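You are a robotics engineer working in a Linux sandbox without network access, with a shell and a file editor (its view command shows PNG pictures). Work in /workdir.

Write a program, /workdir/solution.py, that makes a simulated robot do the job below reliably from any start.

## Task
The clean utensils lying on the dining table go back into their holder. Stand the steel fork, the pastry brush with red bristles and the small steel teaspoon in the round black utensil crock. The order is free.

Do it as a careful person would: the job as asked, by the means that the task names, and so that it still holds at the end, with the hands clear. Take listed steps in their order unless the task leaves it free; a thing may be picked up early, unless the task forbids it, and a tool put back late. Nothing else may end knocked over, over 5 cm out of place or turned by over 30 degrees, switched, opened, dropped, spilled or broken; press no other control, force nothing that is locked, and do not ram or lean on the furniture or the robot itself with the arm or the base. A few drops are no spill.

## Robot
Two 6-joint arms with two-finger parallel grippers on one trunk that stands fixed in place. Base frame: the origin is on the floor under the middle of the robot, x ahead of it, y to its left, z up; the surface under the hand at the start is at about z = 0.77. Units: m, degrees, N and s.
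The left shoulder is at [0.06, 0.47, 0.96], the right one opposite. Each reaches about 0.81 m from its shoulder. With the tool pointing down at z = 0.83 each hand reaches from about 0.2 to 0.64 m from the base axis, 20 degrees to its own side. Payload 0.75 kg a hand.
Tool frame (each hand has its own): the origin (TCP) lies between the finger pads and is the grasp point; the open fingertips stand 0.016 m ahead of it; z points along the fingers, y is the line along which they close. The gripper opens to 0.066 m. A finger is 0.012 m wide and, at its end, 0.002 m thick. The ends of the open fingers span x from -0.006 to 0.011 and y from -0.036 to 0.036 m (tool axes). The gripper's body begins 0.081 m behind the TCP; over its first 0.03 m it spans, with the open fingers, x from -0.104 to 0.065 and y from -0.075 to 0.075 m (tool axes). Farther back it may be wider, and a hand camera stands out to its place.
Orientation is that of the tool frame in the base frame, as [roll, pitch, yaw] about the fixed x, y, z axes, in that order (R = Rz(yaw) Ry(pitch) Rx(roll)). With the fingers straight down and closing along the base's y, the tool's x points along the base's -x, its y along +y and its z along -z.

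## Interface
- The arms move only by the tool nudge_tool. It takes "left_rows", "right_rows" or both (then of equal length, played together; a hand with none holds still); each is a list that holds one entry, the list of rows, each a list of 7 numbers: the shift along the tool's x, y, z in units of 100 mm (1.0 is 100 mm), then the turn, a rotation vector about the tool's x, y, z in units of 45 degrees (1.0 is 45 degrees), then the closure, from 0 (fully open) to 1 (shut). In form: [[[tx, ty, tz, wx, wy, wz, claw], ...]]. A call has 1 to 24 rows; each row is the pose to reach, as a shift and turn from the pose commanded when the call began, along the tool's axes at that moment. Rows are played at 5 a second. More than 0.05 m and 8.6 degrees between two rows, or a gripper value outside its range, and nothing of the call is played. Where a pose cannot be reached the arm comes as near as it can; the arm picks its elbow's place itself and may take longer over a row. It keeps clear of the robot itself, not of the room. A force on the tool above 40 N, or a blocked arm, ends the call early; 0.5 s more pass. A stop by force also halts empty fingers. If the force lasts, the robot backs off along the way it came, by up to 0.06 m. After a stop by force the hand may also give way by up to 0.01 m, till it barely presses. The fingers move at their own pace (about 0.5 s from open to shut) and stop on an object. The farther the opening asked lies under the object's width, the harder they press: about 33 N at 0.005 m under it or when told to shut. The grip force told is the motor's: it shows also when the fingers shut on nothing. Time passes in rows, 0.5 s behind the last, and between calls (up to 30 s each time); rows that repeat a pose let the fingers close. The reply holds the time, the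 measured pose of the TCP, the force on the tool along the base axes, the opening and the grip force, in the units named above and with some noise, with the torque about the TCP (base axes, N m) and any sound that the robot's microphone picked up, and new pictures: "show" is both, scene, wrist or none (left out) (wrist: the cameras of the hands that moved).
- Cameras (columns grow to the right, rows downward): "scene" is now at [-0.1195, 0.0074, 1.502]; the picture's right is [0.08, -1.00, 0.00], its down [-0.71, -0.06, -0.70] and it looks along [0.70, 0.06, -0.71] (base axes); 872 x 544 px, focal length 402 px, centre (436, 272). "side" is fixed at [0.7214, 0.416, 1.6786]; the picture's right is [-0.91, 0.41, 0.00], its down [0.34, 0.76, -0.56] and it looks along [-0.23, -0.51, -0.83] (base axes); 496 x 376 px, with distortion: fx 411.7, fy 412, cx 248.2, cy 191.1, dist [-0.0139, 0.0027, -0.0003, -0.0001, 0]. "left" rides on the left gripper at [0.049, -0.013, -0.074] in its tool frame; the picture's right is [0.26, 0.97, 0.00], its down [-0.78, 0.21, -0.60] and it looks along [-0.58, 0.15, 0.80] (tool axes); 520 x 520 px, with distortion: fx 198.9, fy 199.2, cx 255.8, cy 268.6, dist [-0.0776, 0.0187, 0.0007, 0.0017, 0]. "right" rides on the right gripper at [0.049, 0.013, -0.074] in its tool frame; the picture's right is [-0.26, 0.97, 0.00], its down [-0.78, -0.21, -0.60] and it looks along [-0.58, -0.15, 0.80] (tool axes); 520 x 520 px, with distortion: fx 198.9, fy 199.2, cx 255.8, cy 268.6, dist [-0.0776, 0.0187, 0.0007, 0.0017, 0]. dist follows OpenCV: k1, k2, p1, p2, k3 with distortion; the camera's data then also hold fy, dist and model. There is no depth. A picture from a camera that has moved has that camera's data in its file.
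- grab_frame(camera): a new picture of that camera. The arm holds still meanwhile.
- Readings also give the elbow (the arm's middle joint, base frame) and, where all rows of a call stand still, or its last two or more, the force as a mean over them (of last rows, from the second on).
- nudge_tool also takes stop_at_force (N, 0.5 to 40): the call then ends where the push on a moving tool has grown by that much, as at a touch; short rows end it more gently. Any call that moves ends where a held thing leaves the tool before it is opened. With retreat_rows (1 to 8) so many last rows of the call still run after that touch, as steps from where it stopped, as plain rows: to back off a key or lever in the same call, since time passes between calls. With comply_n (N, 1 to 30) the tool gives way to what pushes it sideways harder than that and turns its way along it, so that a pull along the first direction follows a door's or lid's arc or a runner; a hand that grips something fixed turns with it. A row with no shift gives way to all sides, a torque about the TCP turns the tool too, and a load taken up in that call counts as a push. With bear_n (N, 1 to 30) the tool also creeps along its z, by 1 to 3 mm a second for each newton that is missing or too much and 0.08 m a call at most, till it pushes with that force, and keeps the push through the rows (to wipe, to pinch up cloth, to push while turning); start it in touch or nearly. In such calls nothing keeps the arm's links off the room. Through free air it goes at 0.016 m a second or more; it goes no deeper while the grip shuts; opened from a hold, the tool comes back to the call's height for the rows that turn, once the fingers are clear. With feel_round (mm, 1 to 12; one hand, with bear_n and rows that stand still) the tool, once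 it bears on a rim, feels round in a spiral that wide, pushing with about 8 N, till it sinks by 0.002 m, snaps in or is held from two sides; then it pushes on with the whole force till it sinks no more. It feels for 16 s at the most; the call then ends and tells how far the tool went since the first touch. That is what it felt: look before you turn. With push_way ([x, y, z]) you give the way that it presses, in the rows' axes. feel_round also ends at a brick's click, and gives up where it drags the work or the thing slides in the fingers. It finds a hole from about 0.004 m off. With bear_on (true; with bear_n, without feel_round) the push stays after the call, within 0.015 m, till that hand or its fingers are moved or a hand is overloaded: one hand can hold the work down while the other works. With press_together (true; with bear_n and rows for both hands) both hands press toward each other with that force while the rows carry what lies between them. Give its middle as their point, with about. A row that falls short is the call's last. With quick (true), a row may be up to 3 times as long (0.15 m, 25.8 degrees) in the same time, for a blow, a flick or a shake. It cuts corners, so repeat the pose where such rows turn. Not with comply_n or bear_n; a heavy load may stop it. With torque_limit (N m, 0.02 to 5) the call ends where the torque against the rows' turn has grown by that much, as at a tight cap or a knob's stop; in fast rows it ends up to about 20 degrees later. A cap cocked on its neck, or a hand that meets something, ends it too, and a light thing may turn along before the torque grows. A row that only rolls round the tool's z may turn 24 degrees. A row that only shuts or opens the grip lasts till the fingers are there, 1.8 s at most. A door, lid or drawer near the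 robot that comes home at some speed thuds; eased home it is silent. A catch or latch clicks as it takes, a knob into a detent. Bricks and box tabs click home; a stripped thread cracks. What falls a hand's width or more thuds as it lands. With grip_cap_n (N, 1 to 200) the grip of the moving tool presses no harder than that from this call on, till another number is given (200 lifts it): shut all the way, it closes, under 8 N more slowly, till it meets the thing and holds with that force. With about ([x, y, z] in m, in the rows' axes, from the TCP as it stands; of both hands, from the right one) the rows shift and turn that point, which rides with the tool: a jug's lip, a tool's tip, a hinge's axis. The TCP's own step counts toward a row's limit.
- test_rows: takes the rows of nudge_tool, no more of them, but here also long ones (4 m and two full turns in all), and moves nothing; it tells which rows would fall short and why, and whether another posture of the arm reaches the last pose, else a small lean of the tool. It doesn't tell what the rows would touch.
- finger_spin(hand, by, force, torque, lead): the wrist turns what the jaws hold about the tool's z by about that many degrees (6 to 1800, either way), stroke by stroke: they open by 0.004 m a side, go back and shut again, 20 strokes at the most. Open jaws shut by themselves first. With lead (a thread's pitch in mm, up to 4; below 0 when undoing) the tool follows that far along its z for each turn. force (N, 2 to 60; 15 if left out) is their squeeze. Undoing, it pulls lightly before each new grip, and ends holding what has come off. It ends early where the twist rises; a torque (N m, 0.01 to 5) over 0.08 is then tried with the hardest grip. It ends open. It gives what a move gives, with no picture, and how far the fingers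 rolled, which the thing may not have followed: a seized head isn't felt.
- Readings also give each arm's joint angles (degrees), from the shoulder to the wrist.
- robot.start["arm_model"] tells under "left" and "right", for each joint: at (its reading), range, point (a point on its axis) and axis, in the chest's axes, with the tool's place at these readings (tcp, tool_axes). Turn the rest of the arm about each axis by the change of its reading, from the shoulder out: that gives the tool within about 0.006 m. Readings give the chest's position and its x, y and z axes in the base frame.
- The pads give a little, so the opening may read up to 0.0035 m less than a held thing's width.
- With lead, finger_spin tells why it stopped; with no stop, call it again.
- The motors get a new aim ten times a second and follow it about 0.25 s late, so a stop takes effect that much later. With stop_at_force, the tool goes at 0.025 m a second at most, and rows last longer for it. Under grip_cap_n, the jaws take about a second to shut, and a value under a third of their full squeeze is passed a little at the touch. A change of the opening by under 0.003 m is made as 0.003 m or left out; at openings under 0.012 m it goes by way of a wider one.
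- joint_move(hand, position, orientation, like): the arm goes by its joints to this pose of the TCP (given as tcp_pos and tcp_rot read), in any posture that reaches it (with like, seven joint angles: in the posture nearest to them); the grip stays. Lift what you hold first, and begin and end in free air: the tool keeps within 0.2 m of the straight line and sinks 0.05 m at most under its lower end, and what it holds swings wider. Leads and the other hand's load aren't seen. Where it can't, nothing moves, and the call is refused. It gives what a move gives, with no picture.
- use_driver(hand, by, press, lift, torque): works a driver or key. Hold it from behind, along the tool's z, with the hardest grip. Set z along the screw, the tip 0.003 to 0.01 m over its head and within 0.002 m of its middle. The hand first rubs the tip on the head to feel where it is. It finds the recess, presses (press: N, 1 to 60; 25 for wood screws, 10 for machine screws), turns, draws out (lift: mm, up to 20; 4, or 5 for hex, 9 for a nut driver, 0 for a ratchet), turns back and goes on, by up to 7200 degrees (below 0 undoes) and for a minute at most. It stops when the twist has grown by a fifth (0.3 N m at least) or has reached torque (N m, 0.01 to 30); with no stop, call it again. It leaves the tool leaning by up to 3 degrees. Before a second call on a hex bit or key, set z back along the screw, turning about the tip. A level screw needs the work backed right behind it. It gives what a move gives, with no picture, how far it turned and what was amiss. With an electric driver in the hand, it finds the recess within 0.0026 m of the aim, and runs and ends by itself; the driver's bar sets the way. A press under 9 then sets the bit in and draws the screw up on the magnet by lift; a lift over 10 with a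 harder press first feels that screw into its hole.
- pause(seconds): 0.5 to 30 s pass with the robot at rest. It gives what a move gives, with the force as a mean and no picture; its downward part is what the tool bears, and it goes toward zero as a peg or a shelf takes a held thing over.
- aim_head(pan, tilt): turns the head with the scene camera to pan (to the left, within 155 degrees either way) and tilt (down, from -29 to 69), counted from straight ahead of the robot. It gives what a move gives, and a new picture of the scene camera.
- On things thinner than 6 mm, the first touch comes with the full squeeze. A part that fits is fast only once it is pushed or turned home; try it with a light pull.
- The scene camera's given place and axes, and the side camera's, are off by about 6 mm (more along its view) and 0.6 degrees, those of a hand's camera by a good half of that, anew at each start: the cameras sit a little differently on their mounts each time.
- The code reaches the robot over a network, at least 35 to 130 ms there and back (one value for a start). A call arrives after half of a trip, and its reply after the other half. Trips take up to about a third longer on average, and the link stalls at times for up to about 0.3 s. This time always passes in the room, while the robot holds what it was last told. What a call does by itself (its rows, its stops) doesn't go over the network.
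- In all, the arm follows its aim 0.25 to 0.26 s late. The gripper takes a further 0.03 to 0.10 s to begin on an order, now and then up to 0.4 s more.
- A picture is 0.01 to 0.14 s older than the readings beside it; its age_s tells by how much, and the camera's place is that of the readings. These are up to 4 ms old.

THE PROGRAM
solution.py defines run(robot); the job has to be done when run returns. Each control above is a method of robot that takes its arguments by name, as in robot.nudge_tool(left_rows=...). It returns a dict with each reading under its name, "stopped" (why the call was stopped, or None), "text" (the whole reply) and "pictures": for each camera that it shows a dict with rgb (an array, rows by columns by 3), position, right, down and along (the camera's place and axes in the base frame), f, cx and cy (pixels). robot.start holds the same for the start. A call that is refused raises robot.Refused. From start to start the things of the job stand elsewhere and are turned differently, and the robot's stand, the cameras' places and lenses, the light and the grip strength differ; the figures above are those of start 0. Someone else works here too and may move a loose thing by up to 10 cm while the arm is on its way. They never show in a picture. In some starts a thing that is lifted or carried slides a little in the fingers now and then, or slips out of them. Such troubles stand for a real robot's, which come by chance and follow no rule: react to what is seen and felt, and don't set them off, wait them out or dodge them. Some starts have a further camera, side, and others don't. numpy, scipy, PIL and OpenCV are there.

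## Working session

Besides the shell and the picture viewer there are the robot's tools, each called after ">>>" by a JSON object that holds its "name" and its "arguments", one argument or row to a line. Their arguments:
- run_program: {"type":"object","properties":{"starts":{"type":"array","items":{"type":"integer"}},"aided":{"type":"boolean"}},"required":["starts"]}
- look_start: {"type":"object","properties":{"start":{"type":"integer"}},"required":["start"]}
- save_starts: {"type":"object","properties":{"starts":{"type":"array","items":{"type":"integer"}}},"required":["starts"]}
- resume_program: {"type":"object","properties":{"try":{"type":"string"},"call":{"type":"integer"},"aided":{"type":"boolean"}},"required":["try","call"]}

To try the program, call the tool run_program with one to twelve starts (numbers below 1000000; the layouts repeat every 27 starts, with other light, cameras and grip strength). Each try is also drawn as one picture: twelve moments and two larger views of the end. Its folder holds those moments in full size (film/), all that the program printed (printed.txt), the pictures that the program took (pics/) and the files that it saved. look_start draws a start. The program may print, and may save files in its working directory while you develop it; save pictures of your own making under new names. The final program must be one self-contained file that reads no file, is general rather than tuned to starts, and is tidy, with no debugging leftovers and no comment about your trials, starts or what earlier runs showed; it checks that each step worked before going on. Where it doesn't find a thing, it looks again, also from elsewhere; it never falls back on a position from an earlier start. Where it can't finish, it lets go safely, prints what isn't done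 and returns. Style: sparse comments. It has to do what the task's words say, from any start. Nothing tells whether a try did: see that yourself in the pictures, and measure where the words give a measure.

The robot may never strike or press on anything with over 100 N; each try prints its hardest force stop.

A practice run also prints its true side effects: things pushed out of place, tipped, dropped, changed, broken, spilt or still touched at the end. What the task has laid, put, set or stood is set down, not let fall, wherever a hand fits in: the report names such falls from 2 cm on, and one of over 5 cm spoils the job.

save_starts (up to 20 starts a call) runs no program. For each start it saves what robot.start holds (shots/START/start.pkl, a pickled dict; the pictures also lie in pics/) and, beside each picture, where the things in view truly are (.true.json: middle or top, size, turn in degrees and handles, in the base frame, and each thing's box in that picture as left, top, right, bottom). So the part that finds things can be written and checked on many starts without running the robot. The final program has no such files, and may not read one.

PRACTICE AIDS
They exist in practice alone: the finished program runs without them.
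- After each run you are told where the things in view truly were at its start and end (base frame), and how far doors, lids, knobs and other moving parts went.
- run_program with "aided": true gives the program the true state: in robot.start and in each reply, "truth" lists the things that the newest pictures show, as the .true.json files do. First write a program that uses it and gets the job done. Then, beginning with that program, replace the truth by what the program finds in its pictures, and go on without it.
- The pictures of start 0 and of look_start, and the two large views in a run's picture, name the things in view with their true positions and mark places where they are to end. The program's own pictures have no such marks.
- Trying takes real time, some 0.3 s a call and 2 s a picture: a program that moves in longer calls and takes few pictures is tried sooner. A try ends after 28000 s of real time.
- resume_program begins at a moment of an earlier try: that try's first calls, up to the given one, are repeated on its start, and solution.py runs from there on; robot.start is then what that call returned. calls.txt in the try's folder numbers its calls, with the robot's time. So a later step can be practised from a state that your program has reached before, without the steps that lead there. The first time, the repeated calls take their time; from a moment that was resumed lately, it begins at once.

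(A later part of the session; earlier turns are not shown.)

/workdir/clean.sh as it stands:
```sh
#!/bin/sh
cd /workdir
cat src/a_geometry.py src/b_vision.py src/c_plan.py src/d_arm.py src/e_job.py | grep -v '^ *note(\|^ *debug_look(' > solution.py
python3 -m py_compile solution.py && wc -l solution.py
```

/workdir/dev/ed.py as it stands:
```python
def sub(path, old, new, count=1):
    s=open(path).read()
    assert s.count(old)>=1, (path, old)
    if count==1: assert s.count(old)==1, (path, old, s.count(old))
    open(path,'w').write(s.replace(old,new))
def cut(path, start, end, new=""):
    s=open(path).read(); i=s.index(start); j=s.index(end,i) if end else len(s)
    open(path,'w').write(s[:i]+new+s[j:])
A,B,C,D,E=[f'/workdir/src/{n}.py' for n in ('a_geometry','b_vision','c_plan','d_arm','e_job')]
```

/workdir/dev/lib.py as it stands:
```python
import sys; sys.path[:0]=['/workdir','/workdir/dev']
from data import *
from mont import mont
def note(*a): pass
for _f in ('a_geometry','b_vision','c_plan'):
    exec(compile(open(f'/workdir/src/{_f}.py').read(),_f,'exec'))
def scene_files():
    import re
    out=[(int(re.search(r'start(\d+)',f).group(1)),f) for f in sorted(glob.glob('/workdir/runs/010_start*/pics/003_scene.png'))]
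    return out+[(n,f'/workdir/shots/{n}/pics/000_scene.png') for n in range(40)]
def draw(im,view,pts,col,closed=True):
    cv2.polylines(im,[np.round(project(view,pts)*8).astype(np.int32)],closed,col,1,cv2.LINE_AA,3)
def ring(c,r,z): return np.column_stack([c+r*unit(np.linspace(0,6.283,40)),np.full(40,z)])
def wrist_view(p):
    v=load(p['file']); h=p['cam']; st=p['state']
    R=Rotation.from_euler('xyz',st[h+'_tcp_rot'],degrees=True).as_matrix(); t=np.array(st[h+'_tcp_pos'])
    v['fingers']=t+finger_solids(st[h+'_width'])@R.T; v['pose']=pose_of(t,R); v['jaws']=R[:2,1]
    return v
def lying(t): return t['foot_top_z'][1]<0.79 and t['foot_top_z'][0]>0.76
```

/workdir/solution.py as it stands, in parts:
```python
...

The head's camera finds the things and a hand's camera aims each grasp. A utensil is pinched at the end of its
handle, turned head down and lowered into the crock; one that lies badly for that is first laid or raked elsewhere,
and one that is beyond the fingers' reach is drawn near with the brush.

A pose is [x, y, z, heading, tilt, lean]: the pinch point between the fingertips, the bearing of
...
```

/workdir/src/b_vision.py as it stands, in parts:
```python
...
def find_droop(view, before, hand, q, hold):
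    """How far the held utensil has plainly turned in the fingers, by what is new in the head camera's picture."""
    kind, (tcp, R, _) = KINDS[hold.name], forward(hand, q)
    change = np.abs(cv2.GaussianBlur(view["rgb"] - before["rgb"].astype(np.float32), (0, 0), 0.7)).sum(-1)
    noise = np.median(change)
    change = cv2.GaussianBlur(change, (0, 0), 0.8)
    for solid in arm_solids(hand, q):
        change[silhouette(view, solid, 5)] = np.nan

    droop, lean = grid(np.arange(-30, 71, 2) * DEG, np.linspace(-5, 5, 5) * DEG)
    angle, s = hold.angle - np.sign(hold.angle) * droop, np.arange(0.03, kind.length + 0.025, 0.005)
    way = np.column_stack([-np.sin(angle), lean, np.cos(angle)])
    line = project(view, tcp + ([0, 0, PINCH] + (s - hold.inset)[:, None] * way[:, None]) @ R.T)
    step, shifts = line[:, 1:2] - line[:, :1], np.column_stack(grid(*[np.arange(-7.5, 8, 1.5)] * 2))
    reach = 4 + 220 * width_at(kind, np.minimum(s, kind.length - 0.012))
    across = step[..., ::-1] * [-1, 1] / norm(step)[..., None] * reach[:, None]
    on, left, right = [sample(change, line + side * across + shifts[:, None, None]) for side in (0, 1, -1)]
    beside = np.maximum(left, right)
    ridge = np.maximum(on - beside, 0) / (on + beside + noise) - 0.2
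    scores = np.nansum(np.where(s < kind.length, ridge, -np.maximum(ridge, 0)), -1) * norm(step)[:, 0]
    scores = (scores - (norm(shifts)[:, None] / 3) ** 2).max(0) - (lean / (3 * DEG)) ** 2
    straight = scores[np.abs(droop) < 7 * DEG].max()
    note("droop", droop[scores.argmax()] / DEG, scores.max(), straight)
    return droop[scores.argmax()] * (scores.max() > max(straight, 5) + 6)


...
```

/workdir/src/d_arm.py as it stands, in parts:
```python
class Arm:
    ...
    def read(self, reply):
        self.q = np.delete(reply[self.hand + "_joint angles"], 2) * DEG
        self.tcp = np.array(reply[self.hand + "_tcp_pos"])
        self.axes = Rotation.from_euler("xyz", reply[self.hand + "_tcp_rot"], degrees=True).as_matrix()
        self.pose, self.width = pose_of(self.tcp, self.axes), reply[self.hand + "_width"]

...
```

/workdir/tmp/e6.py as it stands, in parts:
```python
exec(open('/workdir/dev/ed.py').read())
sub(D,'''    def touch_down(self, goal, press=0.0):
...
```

>>> {"name": "run_program", "arguments": {
  "starts": [820,816,821,812],
  "aided": true
}}

```text
start 820: the program ran to its end; ended at 272 s after 135 calls; force stops 0; side effects: none; picture: runs/060_start820/film.png
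truly, at the start (base frame, m): teaspoon middle [0.479, 0.272, 0.772], turned 56.0 degrees; utensil crock middle [0.529, -0.232, 0.855], turned -11.0 degrees; pastry brush middle [0.558, 0.084, 0.776], turned 64.0 degrees; fork middle [0.437, -0.064, 0.772], turned 10.0 degrees
truly, at the end (base frame, m): teaspoon middle [0.522, -0.268, 0.834], turned 73.0 degrees; utensil crock middle [0.529, -0.232, 0.855], turned -11.0 degrees; pastry brush middle [0.574, -0.253, 0.877], turned 123.0 degrees; fork middle [0.514, -0.19, 0.862], turned -50.0 degrees
teaspoon: it is no longer there
fork: stopped in row 11 (right hand): the held thing left the tool
The teaspoon, the fork and the pastry brush are in the crock.

start 816: the program ran to its end; ended at 316 s after 144 calls; force stops 0; side effects: none; picture: runs/060_start816/film.png
truly, at the start (base frame, m): teaspoon middle [0.658, 0.212, 0.772], turned -67.0 degrees; utensil crock middle [0.723, -0.258, 0.855], turned -31.0 degrees; pastry brush middle [0.621, 0.066, 0.776], turned 160.0 degrees; fork middle [0.415, -0.026, 0.772], turned 86.0 degrees
truly, at the end (base frame, m): teaspoon middle [0.75, -0.225, 0.837], turned -126.0 degrees; utensil crock middle [0.723, -0.258, 0.855], turned -31.0 degrees; pastry brush middle [0.682, -0.237, 0.875], turned -21.0 degrees; fork middle [0.681, -0.283, 0.863], turned 46.0 degrees
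The teaspoon, the fork and the pastry brush are in the crock.

start 821: the program ran to its end; ended at 309 s after 147 calls; force stops 0; side effects: none; picture: runs/060_start821/film.png
truly, at the start (base frame, m): teaspoon middle [0.409, 0.139, 0.772], turned -172.0 degrees; utensil crock middle [0.457, -0.147, 0.855], turned -90.0 degrees; pastry brush middle [0.442, 0.055, 0.776], turned -2.0 degrees; fork middle [0.46, -0.017, 0.772], turned 177.0 degrees
truly, at the end (base frame, m): teaspoon middle [0.414, -0.113, 0.839], turned -40.0 degrees; utensil crock middle [0.457, -0.147, 0.855], turned -90.0 degrees; pastry brush middle [0.478, -0.147, 0.877], turned 6.0 degrees; fork middle [0.469, -0.104, 0.862], turned -90.0 degrees
The teaspoon, the fork and the pastry brush are in the crock.

start 812: the program ran to its end; ended at 463 s after 207 calls; force stops 0; side effects: none; picture: runs/060_start812/film.png
truly, at the start (base frame, m): teaspoon middle [0.43, 0.147, 0.772], turned 123.0 degrees; utensil crock middle [0.772, -0.229, 0.855], turned 94.0 degrees; pastry brush middle [0.622, 0.093, 0.776], turned 38.0 degrees; fork middle [0.503, -0.083, 0.772], turned 159.0 degrees
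truly, at the end (base frame, m): teaspoon middle [0.731, -0.236, 0.835], turned -11.0 degrees; utensil crock middle [0.772, -0.229, 0.855], turned 94.0 degrees; pastry brush middle [0.733, -0.195, 0.876], turned -11.0 degrees; fork middle [0.757, -0.267, 0.861], turned 41.0 degrees
teaspoon: stopped in row 9 (right hand): the held thing left the tool
pastry brush: it cannot be taken as planned
pastry brush: it cannot be taken as planned
pastry brush: it cannot be taken as planned
The teaspoon, the fork and the pastry brush are in the crock.
```

```bash
cd /workdir && for r in runs/060_*; do echo == $r; grep -A1 "# droop\|# release" $r/trace.txt | grep "# droop\|# release" | awk '{ if ($2=="release") {k=$(NF-2) $(NF); if (k!=p) print; p=k} else print }' | cut -c1-150; grep "head_view" $r/trace.txt | cut -c1-230; done; grep -n "pick>grip" runs/060_start816/trace.txt | cut -c1-170
```

```text
== runs/060_start812
# release c7.8 [0.7425 -0.2330 0.9525 h174 t-71] foot[-21.   2.] head[-65.   7.] te in20.8 b54
# droop -2.0000 23.7635 23.7635
# release c2.1 [0.7559 -0.2715 0.9614 h-132 t-84] foot[ -8. -25.] head[-35. -55.] fo in22.8 b75
# droop 22.0000 13.6212 -8.7755
# release c1.3 [0.7514 -0.2697 0.9517 h-138 t-66] foot[ -2. -16.] head[-40. -51.] fo in22.8 b53
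# droop 0.0000 20.4023 20.4023
# release c2.2 [0.7455 -0.2055 0.9542 h-12 t74] foot[-4. 23.] head[-55.  34.] pa in35.2 b-65
# droop -4.0000 48.7458 48.7458
60 advance>stand>bring_over>head_view grab_frame {'camera': 'scene'} te [0.435, 0.14, 0.885] y73 z[0.879, 0.89] 1.7s
64 advance>stand>bring_over>head_view grab_frame {'camera': 'scene'} te [0.751, -0.225, 1.042] y-10 z[0.98, 1.105] 1.6s
120 advance>stand>bring_over>head_view grab_frame {'camera': 'scene'} te [0.731, -0.236, 0.835] y-11 z[0.774, 0.896]; fo [0.771, -0.231, 1.068] y44 z[0.989, 1.147] 3.0s
122 advance>stand>bring_over>head_view grab_frame {'camera': 'scene'} te [0.731, -0.236, 0.835] y-11 z[0.774, 0.896]; fo [0.75, -0.253, 1.059] y31 z[0.97, 1.148] 1.8s
193 advance>stand>bring_over>head_view grab_frame {'camera': 'scene'} te [0.731, -0.236, 0.835] y-11 z[0.774, 0.896]; pa [0.663, -0.24, 1.112] y-8 z[1.008, 1.217]; fo [0.757, -0.267, 0.861] y42 z[0.774, 0.947] 1.6s
196 advance>stand>bring_over>head_view grab_frame {'camera': 'scene'} te [0.731, -0.236, 0.835] y-11 z[0.774, 0.896]; pa [0.727, -0.221, 1.074] y-20 z[0.971, 1.177]; fo [0.757, -0.267, 0.861] y42 z[0.774, 0.947] 1.7s
== runs/060_start816
# release c2.6 [0.7560 -0.2378 0.9166 h-150 t-52] foot[15.  8.] head[56. 32.] te in19.1 b65
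# droop 4.0000 20.2750 20.2750
# release c1.4 [0.7599 -0.2826 0.9525 h174 t-62] foot[  3. -22.] head[ 59. -28.] fo in18.5 b75
# droop 54.0000 18.2852 -10.1450
# release c3.0 [0.6789 -0.2835 0.9477 h-150 t-34] foot[-18. -10.] head[-56. -33.] fo in18.5 b21
# droop -6.0000 42.8491 42.8491
# release c1.5 [0.6863 -0.2332 0.9539 h-18 t74] foot[-15.  16.] head[-58.  30.] pa in37.1 b-65
# droop 2.0000 37.3951 37.3951
50 advance>stand>bring_over>head_view grab_frame {'camera': 'scene'} te [0.721, -0.257, 1.037] y-157 z[0.974, 1.101] 2.2s
76 advance>stand>bring_over>head_view grab_frame {'camera': 'scene'} te [0.75, -0.225, 0.837] y-126 z[0.774, 0.899]; fo [0.443, -0.064, 0.838] y74 z[0.77, 0.906] 1.8s
81 advance>stand>bring_over>head_view grab_frame {'camera': 'scene'} te [0.75, -0.225, 0.837] y-126 z[0.774, 0.899]; fo [0.649, -0.287, 1.059] y46 z[0.969, 1.149] 1.8s
130 advance>stand>bring_over>head_view grab_frame {'camera': 'scene'} te [0.75, -0.225, 0.837] y-126 z[0.774, 0.899]; pa [0.496, -0.021, 0.9] y95 z[0.89, 0.91]; fo [0.681, -0.283, 0.863] y46 z[0.774, 0.951] 1.8s
133 advance>stand>bring_over>head_view grab_frame {'camera': 'scene'} te [0.75, -0.225, 0.837] y-126 z[0.774, 0.899]; pa [0.691, -0.254, 1.063] y-14 z[0.96, 1.166]; fo [0.681, -0.283, 0.863] y46 z[0.774, 0.951] 2.0s
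== runs/060_start820
# release c0.7 [0.5385 -0.2742 0.9106 h108 t-38] foot[  5. -15.] head[ 20. -62.] te in19.6 b55
# droop 20.0000 16.1478 9.0009
# release c0.0 [0.5171 -0.2754 0.8856 h78 t-18] foot[ -2. -10.] head[-14. -64.] te in19.6 b35
# droop -2.0000 29.9822 29.9822
# release c1.4 [0.5632 -0.2170 0.9521 h174 t-62] foot[ 8. 21.] head[63. 15.] fo in20.1 b75
# droop 58.0000 7.1651 -8.0492
# release c1.1 [0.5593 -0.2132 0.9404 h-180 t-61] foot[13. 22.] head[61. 22.] fo in23.1 b70
# droop 46.0000 25.2138 -11.7826
# release c0.9 [0.5082 -0.1952 0.9430 h126 t-33] foot[-3. 22.] head[-29.  58.] fo in23.1 b24
# droop -2.0000 23.3930 23.3930
# release c1.4 [0.5629 -0.2526 0.9457 h126 t-46] foot[25.  3.] head[ 54. -37.] pa in39.0 b55
# droop -4.0000 41.8618 41.8618
# droop -2.0000 31.7676 31.7676
47 advance>stand>bring_over>head_view grab_frame {'camera': 'scene'} te [0.517, -0.279, 1.029] y-13 z[0.964, 1.095] 1.8s
49 advance>stand>bring_over>head_view grab_frame {'camera': 'scene'} te [0.483, -0.27, 1.028] y71 z[0.966, 1.091] 1.8s
74 advance>stand>bring_over>head_view grab_frame {'camera': 'scene'} te [0.522, -0.268, 0.834] y73 z[0.774, 0.894]; fo [0.414, -0.043, 0.842] y63 z[0.775, 0.91] 1.9s
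91 advance>stand>bring_over>head_view grab_frame {'camera': 'scene'} te [0.522, -0.268, 0.834] y73 z[0.774, 0.894]; fo [0.394, -0.196, 0.847] y76 z[0.782, 0.912] 1.9s
94 advance>stand>bring_over>head_view grab_frame {'camera': 'scene'} te [0.522, -0.268, 0.834] y73 z[0.774, 0.894]; fo [0.482, -0.236, 1.058] y-43 z[0.969, 1.148] 2.4s
119 advance>stand>bring_over>head_view grab_frame {'camera': 'scene'} te [0.522, -0.268, 0.834] y73 z[0.774, 0.894]; pa [0.552, 0.072, 0.904] y68 z[0.898, 0.91]; fo [0.514, -0.19, 0.862] y-50 z[0.774, 0.949] 2.0s
122 advance>stand>bring_over>head_view grab_frame {'camera': 'scene'} te [0.522, -0.268, 0.834] y73 z[0.774, 0.894]; pa [0.517, -0.247, 1.065] y77 z[0.961, 1.17]; fo [0.514, -0.19, 0.862] y-50 z[0.774, 0.949] 1.9s
125 advance>stand>head_view grab_frame {'camera': 'scene'} te [0.522, -0.268, 0.834] y73 z[0.774, 0.894]; pa [0.546, -0.244, 0.944] y81 z[0.84, 1.048]; fo [0.514, -0.19, 0.862] y-50 z[0.774, 0.949] 2.4s
== runs/060_start821
# release c0.5 [0.4216 -0.1263 0.9110 h-36 t-38] foot[-12.   9.] head[-53.  38.] te in15.1 b55
# droop 8.0000 17.3430 16.6406
# release c2.3 [0.4691 -0.1096 0.9612 h-96 t83] foot[13. 22.] head[18. 63.] fo in20.7 b-74
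# droop 22.0000 53.3333 -9.8649
# release c1.5 [0.4712 -0.1061 0.9519 h-84 t61] foot[20. 24.] head[15. 63.] fo in20.7 b-52
# droop 0.0000 49.1329 49.1329
# release c0.8 [0.4937 -0.1575 0.9490 h6 t51] foot[ 13. -10.] head[65. -4.] pa in34.9 b-60
# droop 4.0000 23.8802 23.8802
44 advance>stand>bring_over>head_view grab_frame {'camera': 'scene'} te [0.48, 0.121, 0.925] y59 z[0.905, 0.944] 2.9s
47 advance>stand>bring_over>head_view grab_frame {'camera': 'scene'} te [0.406, -0.136, 1.029] y112 z[0.964, 1.094] 1.6s
50 advance>stand>head_view grab_frame {'camera': 'scene'} te [0.423, -0.122, 0.924] y43 z[0.859, 0.989] 1.8s
103 advance>stand>bring_over>head_view grab_frame {'camera': 'scene'} te [0.414, -0.113, 0.839] y-40 z[0.774, 0.904]; fo [0.454, -0.142, 1.07] y-100 z[0.991, 1.149] 3.3s
105 advance>stand>bring_over>head_view grab_frame {'camera': 'scene'} te [0.414, -0.113, 0.839] y-40 z[0.774, 0.904]; fo [0.442, -0.112, 1.067] y-96 z[0.978, 1.157] 1.7s
133 advance>stand>bring_over>head_view grab_frame {'camera': 'scene'} te [0.414, -0.113, 0.839] y-40 z[0.774, 0.904]; pa [0.502, -0.144, 1.071] y-44 z[0.975, 1.167]; fo [0.47, -0.104, 0.862] y-91 z[0.774, 0.95] 2.1s
136 advance>stand>bring_over>head_view grab_frame {'camera': 'scene'} te [0.414, -0.113, 0.839] y-40 z[0.774, 0.904]; pa [0.449, -0.138, 1.081] y153 z[0.977, 1.185]; fo [0.47, -0.104, 0.862] y-91 z[0.774, 0.95] 1.9s
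30:15 advance>relay>pick>grip>_weak_play l t28 rows 3 [0.6474 0.2453 0.7774] h113 t-30.3 l0.6 F9 w0.0111 g12   5.4s
81:45 advance>stand>pick>grip>_weak_play r t102 rows 3 [0.4679 -0.0070 0.7775] h2 t25.0 l-0.5 F10 w0.0113 g12   6.6s
141:73 advance>stand>pick>grip>_weak_play r t163 rows 3 [0.4105 -0.0956 0.7733] h88 t14.8 l-0.6 F6 w0.0111 g11   6.9s
207:104 advance>relay>pick>grip>_weak_play l t232 rows 3 [0.5983 0.0824 0.7737] h-20 t29.9 l0.0 F15 w0.0243 g11   7.5s
250:127 advance>stand>pick>grip>_weak_play r t282 rows 3 [0.5000 -0.0812 0.7705] h-87 t-25.4 l0.4 F15 w0.0170 g14   8.7s
```

```bash
cd /workdir && python3 - <<'E'
exec(open('/workdir/dev/ed.py').read())
sub(B,"(scores.max() > max(straight, 5) + 6)","(scores.max() > max(6 + straight, 9 + straight / 2))")
E
sed -i 's/^print(.missed.).*/print("lowest straight"); [show(o) for o in sorted(res,key=lambda o:o["best"]-o["gain"])[:5]]/' tmp/hang_t.py; python3 tmp/hang_t.py; grep -n "# plan\|# survey\|# sight\|# refit\|# closely" runs/060_start812/trace.txt | tail -32 | cut -c1-210
```

```text
0.09729254837857176
acted
030_start277 99 fork a-65 droop 11 ang2 14 d 10 est 10 best 49 gain 7 side 0.87 d2 38 [49. -9.]
030_start284 82 fork a60 droop 9 ang2 12 d 12 est 12 best 40 gain 6 side 0.77 d2 40 [40. -6.]
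largest gain
031_start319 47 teas a55 droop 3 ang2 12 d -0 est -30 best 5 gain 11 side 0.60 d2 -0 [6. 6.]
030_start277 99 fork a-65 droop 11 ang2 14 d 10 est 10 best 49 gain 7 side 0.87 d2 38 [49. -9.]
030_start284 82 fork a60 droop 9 ang2 12 d 12 est 12 best 40 gain 6 side 0.77 d2 40 [40. -6.]
055_start710 83 fork a75 droop 9 ang2 -2 d 0 est 10 best 39 gain 5 side 0.90 d2 38 [39. -7.]
030_start275 199 past a70 droop -1 ang2 4 d -0 est -22 best 11 gain 5 side 0.05 d2 0 [11. 11.]
055_start707 169 past a75 droop -3 ang2 0 d -0 est -14 best 10 gain 4 side 0.30 d2 0 [10. 10.]
039_start575 124 fork a75 droop 9 ang2 -2 d 0 est 10 best 20 gain 4 side 0.87 d2 38 [20. -5.]
040_start70012 118 fork a75 droop 7 ang2 8 d 0 est 10 best 48 gain 4 side 0.87 d2 38 [48. -8.]
0 0.2 83 found 0.00 [0. 0. 0. 0. 0.]
0.2 0.3 27 found 0.07 [-4. -4. -3. -3. -3.]
0.3 0.4 18 found 0.33 [-8. -4.  1.  5.  9.]
0.4 0.5 12 found 0.58 [-9. -6.  3.  5.  7.]
0.5 0.6 8 found 0.75 [-7. -7. -4. -1.  1.]
0.6 0.7 17 found 0.94 [-14.  -6.   0.   3.   4.]
0.7 1 137 found 0.99 [-7. -3.  0.  3. 13.]
lowest straight
031_start319 47 teas a55 droop 3 ang2 12 d -0 est -30 best 5 gain 11 side 0.60 d2 -0 [6. 6.]
038_start348 158 fork a75 droop 4 ang2 4 d 0 est 8 best 0 gain 0 side 0.20 d2 -0 [ 0. -2.]
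038_start558 47 teas a60 droop 7 ang2 13 d -0 est -14 best 0 gain 0 side 0.34 d2 0 [ 0. -0.]
029_start245 50 teas a55 droop 1 ang2 4 d -0 est -30 best 0 gain 0 side 0.14 d2 -0 [0. 0.]
029_start249 59 teas a70 droop 1 ang2 7 d -0 est -30 best 0 gain 0 side 0.37 d2 -0 [0. 0.]
175:# closely (0.504 -0.088 y156 s0.57)
196:# survey [ 0.7775 -0.229 ] {fo(0.473 -0.122 y123 s0.58) pa(0.616 0.091 y39 s0.53)} 0.6133
197:# plan 2.1328 r c2.1 [0.5100 -0.1790 0.7735 h123 t15] fo in20.0 b75 op35 sl12 None None
203:# sight (0.474 -0.121 y120 s0.62)
204:# refit r c2.3 [0.5078 -0.1799 0.7735 h123 t15] fo in20.0 b75 op36 sl12
209:# closely (0.476 -0.123 y120 s0.59)
210:# refit r c2.3 [0.5104 -0.1814 0.7735 h123 t15] fo in20.0 b75 op36 sl12
219:# closely (0.477 -0.124 y120 s0.56)
265:# survey [ 0.777 -0.229] {pa(0.616 0.091 y39 s0.53)} 0.6067
266:# plan 7.4447 r c7.4 [0.5653 0.0500 0.7754 h42 t40] pa in35.0 b50 op43 sl12 None None
272:# sight (0.627 0.089 y36 s0.54)
278:# survey [ 0.7775 -0.229 ] {pa(0.616 0.091 y39 s0.53)} 0.6041
279:# plan 9.0400 r c9.0 [0.5658 0.0502 0.7754 h42 t40] pa in35.0 b50 op43 sl12 None None
285:# sight (0.627 0.089 y37 s0.55)
291:# survey [ 0.777 -0.229] {pa(0.616 0.091 y39 s0.53)} 0.6041
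292:# plan 10.4447 r c10.4 [0.5653 0.0500 0.7754 h42 t40] pa in35.0 b50 op43 sl12 None None
298:# sight (0.627 0.089 y36 s0.54)
304:# survey [ 0.777 -0.229] {pa(0.616 0.091 y39 s0.53)} 0.6065
305:# plan 11.3613 l c5.7 [0.5843 0.0632 0.7751 h9 t35] pa in58.5 b55 op64 sl12 right None
310:# sight (0.636 0.087 y36 s0.47)
311:# refit l c7.4 [0.5815 0.0455 0.7751 h6 t35] pa in31.5 b55 op65 sl12
316:# closely (0.652 0.097 y34 s0.39)
317:# refit l c7.1 [0.5959 0.0568 0.7751 h4 t35] pa in31.5 b55 op65 sl12
326:# closely (0.649 0.097 y33 s0.35)
344:# survey [ 0.776  -0.2285] {pa(0.496 -0.063 y-27 s0.63)} 0.6052
345:# plan 2.4934 r c2.5 [0.4383 -0.0334 0.7743 h153 t-25] pa in35.0 b-65 op41 sl12 None None
351:# sight (0.495 -0.071 y-30 s0.65)
352:# refit r c2.6 [0.4384 -0.0384 0.7743 h153 t-25] pa in35.0 b-65 op42 sl12
357:# closely (0.497 -0.073 y-30 s0.62)
358:# refit r c2.6 [0.4409 -0.0401 0.7743 h153 t-25] pa in35.0 b-65 op42 sl12
369:# closely (0.497 -0.073 y-31 s0.50)
407:# survey [ 0.7745 -0.228 ] {} 0.5771
```

```bash
cd /workdir && python3 - <<'E'
exec(open('/workdir/dev/ed.py').read())
sub(A,'''The head's camera finds the things and a hand's camera aims each grasp. A utensil is pinched at the end of its
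handle, turned head down and lowered into the crock; one that lies badly for that is first laid or raked elsewhere,
and one that is beyond the fingers' reach is drawn near with the brush.
''','''The head's camera finds the things and sees how a held one hangs; a hand's camera aims each grasp. A utensil is
pinched at the end of its handle, turned head down and lowered into the crock; one that lies badly for that is
first laid or raked elsewhere, and one that is beyond the fingers' reach is drawn near with the brush.
''')
E
./clean.sh; python3 tmp/unused.py; awk 'length>120' solution.py; grep -n "note(\|debug_look(\|open(\|pickle\|truth\|grip_cap" solution.py; cp solution.py old/v027_clean.py; rm -rf old/v027_src; cp -r src old/v027_src; diff old/v026_clean.py solution.py
```

```text
1423 solution.py
unused def run
undefined set()
3,5c3,5
< The head's camera finds the things and a hand's camera aims each grasp. A utensil is pinched at the end of its
< handle, turned head down and lowered into the crock; one that lies badly for that is first laid or raked elsewhere,
< and one that is beyond the fingers' reach is drawn near with the brush.
---
> The head's camera finds the things and sees how a held one hangs; a hand's camera aims each grasp. A utensil is
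> pinched at the end of its handle, turned head down and lowered into the crock; one that lies badly for that is
> first laid or raked elsewhere, and one that is beyond the fingers' reach is drawn near with the brush.
381a382,421
> def arm_solids(hand, q):
>     """The corners of the convex parts of a shut gripper and its forearm."""
>     tcp, R, elbow = forward(hand, q)
>     boxes = [np.column_stack(grid(*zip(low, high))) for low, high in GRIPPER_BLOCKS]
>     cube = 0.03 * np.column_stack(grid(*[(-1, 1)] * 3))
>     forearm = np.vstack([elbow + cube, tcp - WRIST * R[:, 2] + cube])
>     return [tcp + part @ R.T for part in (*finger_solids(0.012), *boxes)] + [forearm]
> 
> 
> def side_on(view, pose):
>     """How squarely the camera faces the plane between the jaws, from 0 to 1."""
>     ray = pose[..., :3] - view["position"]
>     return np.abs(np.sum(ray * tool_axes(pose)[..., 1], -1)) / norm(ray)
> 
> 
> def find_droop(view, before, hand, q, hold):
>     """How far the held utensil has plainly turned in the fingers, by what is new in the head camera's picture."""
>     kind, (tcp, R, _) = KINDS[hold.name], forward(hand, q)
>     change = np.abs(cv2.GaussianBlur(view["rgb"] - before["rgb"].astype(np.float32), (0, 0), 0.7)).sum(-1)
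>     noise = np.median(change)
>     change = cv2.GaussianBlur(change, (0, 0), 0.8)
>     for solid in arm_solids(hand, q):
>         change[silhouette(view, solid, 5)] = np.nan
> 
>     droop, lean = grid(np.arange(-30, 71, 2) * DEG, np.linspace(-5, 5, 5) * DEG)
>     angle, s = hold.angle - np.sign(hold.angle) * droop, np.arange(0.03, kind.length + 0.025, 0.005)
>     way = np.column_stack([-np.sin(angle), lean, np.cos(angle)])
>     line = project(view, tcp + ([0, 0, PINCH] + (s - hold.inset)[:, None] * way[:, None]) @ R.T)
>     step, shifts = line[:, 1:2] - line[:, :1], np.column_stack(grid(*[np.arange(-7.5, 8, 1.5)] * 2))
>     reach = 4 + 220 * width_at(kind, np.minimum(s, kind.length - 0.012))
>     across = step[..., ::-1] * [-1, 1] / norm(step)[..., None] * reach[:, None]
>     on, left, right = [sample(change, line + side * across + shifts[:, None, None]) for side in (0, 1, -1)]
>     beside = np.maximum(left, right)
>     ridge = np.maximum(on - beside, 0) / (on + beside + noise) - 0.2
>     scores = np.nansum(np.where(s < kind.length, ridge, -np.maximum(ridge, 0)), -1) * norm(step)[:, 0]
>     scores = (scores - (norm(shifts)[:, None] / 3) ** 2).max(0) - (lean / (3 * DEG)) ** 2
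>     straight = scores[np.abs(droop) < 7 * DEG].max()
>     return droop[scores.argmax()] * (scores.max() > max(6 + straight, 9 + straight / 2))
> 
> 
499a540,541
>             # A gleam along the table's bevel looks much like steel.
>             gain -= 0.1 * (room.inside(fit.middle + [[0.05], [-0.05]] * unit(fit.yaw)).max() < 0.02)
898a941,955
> def showing(room, view, hand, start, goal, hold):
>     """A pose on the way to the goal, turned if need be, in which the camera sees how the load hangs."""
>     path = route(room, hand, start, goal, 0.02, hold)
>     way = np.array([pose_of(*forward(hand, q)[:2]) for q in path[::-2]])
>     way[:, 2] = np.maximum(way[:, 2], TABLE + 0.13)
>     k, turned = grid(np.arange(len(way)), np.arange(-75, 76, 15) * DEG)
>     pose = way[k] + np.outer(turned, [0, 0, 0, 1, 0, 0])
>     q = inverse(hand, pose)
>     detour = norm(q - path[0]) + norm(path[-1] - q) - norm(path[-1] - path[0])
>     cost = squeeze(side_on(view, pose), 0.68, 0.53) + detour / (60 * DEG) + 0.5 * k / len(way)
>     cost += strain(hand, pose) + squeeze(room.clearance(hand, q, 0.02, hold), 0.05, 0.025)
>     cost += 2 * room.drop_risk(placed(hand, q, load_points(hold))[:, [0, 4]]).mean(1)
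>     return pose[cost.argmin()]
> 
> 
1041c1098
<         self.robot, self.room, self.crock = robot, None, None
---
>         self.robot, self.view, self.room, self.crock = robot, None, None, None
1073c1130,1131
<         room = self.room = self.room or Room(find_table(view))
---
>         self.view, self.room = view, self.room or Room(find_table(view))
>         room = self.room
1076c1134
<         room.lying = find_utensils(view, room, (0.55, room.middle), 0.5, self.todo)
---
>         room.lying = find_utensils(view, room, (0.55, room.middle), 0.5, KINDS.keys() - self.stood)
1194c1252,1253
<         self.travel(arm, goal + 0.04 * UP, 0.6)
---
>         lowest = placed(arm.hand, inverse(arm.hand, goal), load_points(arm.load.hold))[:, 2].min()
>         self.travel(arm, goal + (0.04 + max(TABLE - lowest, 0)) * UP, 0.6)
1225,1226c1284,1295
<     def crock_moved(self):
<         crock, score = find_crock(self.robot.grab_frame(camera="scene")["pictures"]["scene"], self.crock, (0.13, 0.13))
---
>     def head_view(self):
>         return self.robot.grab_frame(camera="scene")["pictures"]["scene"]
> 
>     def load_turned(self, arm, view):
>         """Correct the hold if the utensil is seen to have turned in the fingers."""
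>         hold = arm.load.hold
>         droop = find_droop(view, self.view, arm.hand, arm.q, hold) if side_on(view, arm.pose) > 0.4 else 0
>         arm.load = arm.load._replace(hold=hold._replace(angle=hold.angle - np.sign(hold.angle) * droop))
>         return droop != 0
> 
>     def crock_moved(self, view):
>         crock, score = find_crock(view, self.crock, (0.13, 0.13))
1238a1308,1322
>     def bring_over(self, arm):
>         """Carry the utensil over the crock, seeing how it hangs and that the crock is still there."""
>         way = self.way_in(arm)
>         if side_on(self.view, way.top) < 0.6:
>             self.travel(arm, showing(self.room, self.view, arm.hand, arm.pose, way.top, arm.load.hold), 0.7)
>             if self.load_turned(arm, self.head_view()):
>                 way = self.way_in(arm)
>         for _ in range(4):
>             self.travel(arm, way.top, 0.7)
>             view = self.head_view()
>             if not (self.crock_moved(view) or self.load_turned(arm, view)):
>                 return way
>             way = self.way_in(arm)
>         raise Trouble("it keeps turning in the fingers")
> 
1242c1326
<         name, way, rise = arm.load.hold.name, self.way_in(arm), 0.0
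---
>         name, way, rise = arm.load.hold.name, self.bring_over(arm), 0.0
1247,1250d1330
<         self.travel(arm, way.top, 0.7)
<         if self.crock_moved():
<             way = self.way_in(arm)
<             self.travel(arm, way.top, 0.7)
1259c1339
<                 elif shares[-1] == 0.6 and self.crock_moved():
---
>                 elif shares[-1] == 0.6 and self.crock_moved(self.head_view()):
```

>>> {"name": "run_program", "arguments": {
  "starts": [840,841,842,843,844,845,846,847,848,849,850,851]
}}

```text
start 840: the program ran to its end; ended at 382 s after 174 calls; force stops 0; side effects: none; picture: runs/061_start840/film.png
truly, at the start (base frame, m): teaspoon middle [0.576, 0.291, 0.772], turned -2.0 degrees; utensil crock middle [0.647, -0.264, 0.855], turned 171.0 degrees; pastry brush middle [0.488, 0.145, 0.776], turned -37.0 degrees; fork middle [0.617, -0.044, 0.772], turned -154.0 degrees
truly, at the end (base frame, m): teaspoon middle [0.683, -0.287, 0.837], turned 148.0 degrees; utensil crock middle [0.647, -0.264, 0.855], turned 171.0 degrees; pastry brush middle [0.66, -0.308, 0.876], turned 138.0 degrees; fork middle [0.649, -0.234, 0.858], turned -117.0 degrees
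fork: the fingers missed it
The teaspoon, the fork and the pastry brush are in the crock.

start 841: the program ran to its end; ended at 279 s after 135 calls; force stops 1, the hardest at 40 N; side effects: none; picture: runs/061_start841/film.png
truly, at the start (base frame, m): teaspoon middle [0.434, 0.233, 0.772], turned 73.0 degrees; utensil crock middle [0.609, -0.21, 0.855], turned -169.0 degrees; pastry brush middle [0.406, 0.087, 0.776], turned 167.0 degrees; fork middle [0.379, -0.147, 0.772], turned -148.0 degrees
truly, at the end (base frame, m): teaspoon middle [0.612, -0.171, 0.836], turned -101.0 degrees; utensil crock middle [0.609, -0.21, 0.855], turned -169.0 degrees; pastry brush middle [0.565, -0.194, 0.876], turned -33.0 degrees; fork middle [0.598, -0.25, 0.861], turned 93.0 degrees
The teaspoon, the fork and the pastry brush are in the crock.

start 842: the program ran to its end; ended at 347 s after 162 calls; force stops 0; side effects: none; picture: runs/061_start842/film.png
truly, at the start (base frame, m): teaspoon middle [0.657, 0.367, 0.772], turned -102.0 degrees; utensil crock middle [0.595, -0.196, 0.855], turned 104.0 degrees; pastry brush middle [0.434, 0.228, 0.776], turned 75.0 degrees; fork middle [0.639, 0.117, 0.772], turned -152.0 degrees
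truly, at the end (base frame, m): teaspoon middle [0.627, -0.22, 0.834], turned 171.0 degrees; utensil crock middle [0.595, -0.196, 0.855], turned 104.0 degrees; pastry brush middle [0.594, -0.242, 0.873], turned 143.0 degrees; fork middle [0.582, -0.155, 0.861], turned -108.0 degrees
The teaspoon, the fork and the pastry brush are in the crock.

start 843: the program ran to its end; ended at 299 s after 136 calls; force stops 0; side effects: none; picture: runs/061_start843/film.png
truly, at the start (base frame, m): teaspoon middle [0.658, 0.212, 0.772], turned -67.0 degrees; utensil crock middle [0.723, -0.258, 0.855], turned -31.0 degrees; pastry brush middle [0.621, 0.066, 0.776], turned 160.0 degrees; fork middle [0.415, -0.026, 0.772], turned 86.0 degrees
truly, at the end (base frame, m): teaspoon middle [0.763, -0.255, 0.836], turned -177.0 degrees; utensil crock middle [0.723, -0.258, 0.855], turned -31.0 degrees; pastry brush middle [0.696, -0.29, 0.874], turned 60.0 degrees; fork middle [0.733, -0.215, 0.862], turned -133.0 degrees
The teaspoon, the fork and the pastry brush are in the crock.

start 844: the program ran to its end; ended at 333 s after 147 calls; force stops 0; side effects: none; picture: runs/061_start844/film.png
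truly, at the start (base frame, m): teaspoon middle [0.501, 0.113, 0.772], turned 125.0 degrees; utensil crock middle [0.617, -0.31, 0.855], turned -102.0 degrees; pastry brush middle [0.551, 0.009, 0.776], turned 176.0 degrees; fork middle [0.47, -0.109, 0.772], turned -25.0 degrees
truly, at the end (base frame, m): teaspoon middle [0.648, -0.337, 0.836], turned 145.0 degrees; utensil crock middle [0.617, -0.31, 0.855], turned -102.0 degrees; pastry brush middle [0.629, -0.349, 0.874], turned 125.0 degrees; fork middle [0.624, -0.271, 0.86], turned -128.0 degrees
teaspoon: it is no longer there
The teaspoon, the fork and the pastry brush are in the crock.

start 845: the program ran to its end; ended at 372 s after 179 calls; force stops 0; side effects: none; picture: runs/061_start845/film.png
truly, at the start (base frame, m): teaspoon middle [0.579, 0.228, 0.772], turned -16.0 degrees; utensil crock middle [0.69, -0.077, 0.855], turned -67.0 degrees; pastry brush middle [0.551, 0.075, 0.776], turned -96.0 degrees; fork middle [0.457, -0.088, 0.772], turned 97.0 degrees
truly, at the end (base frame, m): teaspoon middle [0.661, -0.086, 0.831], turned -3.0 degrees; utensil crock middle [0.69, -0.077, 0.855], turned -67.0 degrees; pastry brush middle [0.669, -0.055, 0.877], turned 0.0 degrees; fork middle [0.707, -0.128, 0.863], turned 53.0 degrees
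teaspoon: it is no longer there
teaspoon: stopped in row 4 (right hand): the held thing left the tool
The teaspoon, the fork and the pastry brush are in the crock.

start 846: the program ran to its end; ended at 639 s after 303 calls; force stops 0; side effects: none; picture: runs/061_start846/film.png
truly, at the start (base frame, m): teaspoon middle [0.617, 0.299, 0.772], turned -56.0 degrees; utensil crock middle [0.696, -0.192, 0.855], turned -139.0 degrees; pastry brush middle [0.505, 0.102, 0.776], turned 8.0 degrees; fork middle [0.43, -0.036, 0.772], turned 16.0 degrees
truly, at the end (base frame, m): teaspoon middle [0.725, -0.157, 0.837], turned -124.0 degrees; utensil crock middle [0.696, -0.192, 0.855], turned -139.0 degrees; pastry brush middle [0.65, -0.186, 0.875], turned -12.0 degrees; fork middle [0.744, -0.192, 0.862], turned 167.0 degrees
teaspoon: stopped in row 7 (right hand): the held thing left the tool
teaspoon: it is no longer there
teaspoon: stopped in row 8 (right hand): the held thing left the tool
teaspoon: stopped in row 7 (right hand): the held thing left the tool
pastry brush: the fingers do not come down beside it
The teaspoon, the fork and the pastry brush are in the crock.

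start 847: the program ran to its end; ended at 225 s after 112 calls; force stops 0; side effects: none; picture: runs/061_start847/film.png
truly, at the start (base frame, m): teaspoon middle [0.479, 0.272, 0.772], turned 56.0 degrees; utensil crock middle [0.529, -0.232, 0.855], turned -12.0 degrees; pastry brush middle [0.558, 0.084, 0.776], turned 64.0 degrees; fork middle [0.437, -0.064, 0.772], turned 10.0 degrees
truly, at the end (base frame, m): teaspoon middle [0.549, -0.266, 0.835], turned 128.0 degrees; utensil crock middle [0.529, -0.232, 0.855], turned -12.0 degrees; pastry brush middle [0.491, -0.208, 0.875], turned -31.0 degrees; fork middle [0.525, -0.183, 0.863], turned -127.0 degrees
The teaspoon, the fork and the pastry brush are in the crock.

start 848: the program ran to its end; ended at 303 s after 140 calls; force stops 0; side effects: none; picture: runs/061_start848/film.png
truly, at the start (base frame, m): teaspoon middle [0.409, 0.139, 0.772], turned -172.0 degrees; utensil crock middle [0.457, -0.147, 0.855], turned -90.0 degrees; pastry brush middle [0.442, 0.055, 0.776], turned -2.0 degrees; fork middle [0.46, -0.017, 0.772], turned 177.0 degrees
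truly, at the end (base frame, m): teaspoon middle [0.48, -0.183, 0.837], turned 128.0 degrees; utensil crock middle [0.457, -0.147, 0.855], turned -90.0 degrees; pastry brush middle [0.413, -0.136, 0.875], turned -31.0 degrees; fork middle [0.447, -0.104, 0.861], turned -108.0 degrees
The teaspoon, the fork and the pastry brush are in the crock.

start 849: the program ran to its end; ended at 288 s after 139 calls; force stops 2, the hardest at 40 N; side effects: none; picture: runs/061_start849/film.png
truly, at the start (base frame, m): teaspoon middle [0.686, 0.251, 0.772], turned 55.0 degrees; utensil crock middle [0.613, -0.056, 0.855], turned 168.0 degrees; pastry brush middle [0.49, 0.214, 0.776], turned -27.0 degrees; fork middle [0.41, 0.118, 0.772], turned -176.0 degrees
truly, at the end (base frame, m): teaspoon middle [0.632, -0.024, 0.835], turned -126.0 degrees; utensil crock middle [0.613, -0.056, 0.855], turned 168.0 degrees; pastry brush middle [0.587, -0.012, 0.876], turned -83.0 degrees; fork middle [0.568, -0.071, 0.862], turned 9.0 degrees
fork: stopped in row 8 (left hand): the held thing left the tool
The teaspoon, the fork and the pastry brush are in the crock.

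start 850: the program ran to its end; ended at 576 s after 276 calls; force stops 0; side effects: none; picture: runs/061_start850/film.png
truly, at the start (base frame, m): teaspoon middle [0.545, 0.216, 0.772], turned 21.0 degrees; utensil crock middle [0.594, -0.265, 0.855], turned 123.0 degrees; pastry brush middle [0.648, 0.107, 0.776], turned -161.0 degrees; fork middle [0.608, -0.063, 0.772], turned -153.0 degrees
truly, at the end (base frame, m): teaspoon middle [0.619, -0.294, 0.835], turned 113.0 degrees; utensil crock middle [0.594, -0.265, 0.855], turned 123.0 degrees; pastry brush middle [0.592, -0.318, 0.877], turned 118.0 degrees; fork middle [0.596, -0.225, 0.859], turned -129.0 degrees
teaspoon: stopped in row 8 (left hand): the held thing left the tool
teaspoon: the fingers missed it
fork: the fingers missed it
fork: stopped in row 8 (right hand): the held thing left the tool
fork: stopped in row 12 (right hand): the held thing left the tool
The teaspoon, the fork and the pastry brush are in the crock.

start 851: the program ran to its end; ended at 223 s after 109 calls; force stops 0; side effects: none; picture: runs/061_start851/film.png
truly, at the start (base frame, m): teaspoon middle [0.528, 0.146, 0.772], turned -173.0 degrees; utensil crock middle [0.587, -0.323, 0.855], turned 159.0 degrees; pastry brush middle [0.433, -0.031, 0.776], turned -32.0 degrees; fork middle [0.594, -0.153, 0.772], turned 16.0 degrees
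truly, at the end (base frame, m): teaspoon middle [0.595, -0.365, 0.837], turned 113.0 degrees; utensil crock middle [0.587, -0.323, 0.855], turned 159.0 degrees; pastry brush middle [0.562, -0.286, 0.874], turned -89.0 degrees; fork middle [0.595, -0.283, 0.861], turned -121.0 degrees
The teaspoon, the fork and the pastry brush are in the crock.
```

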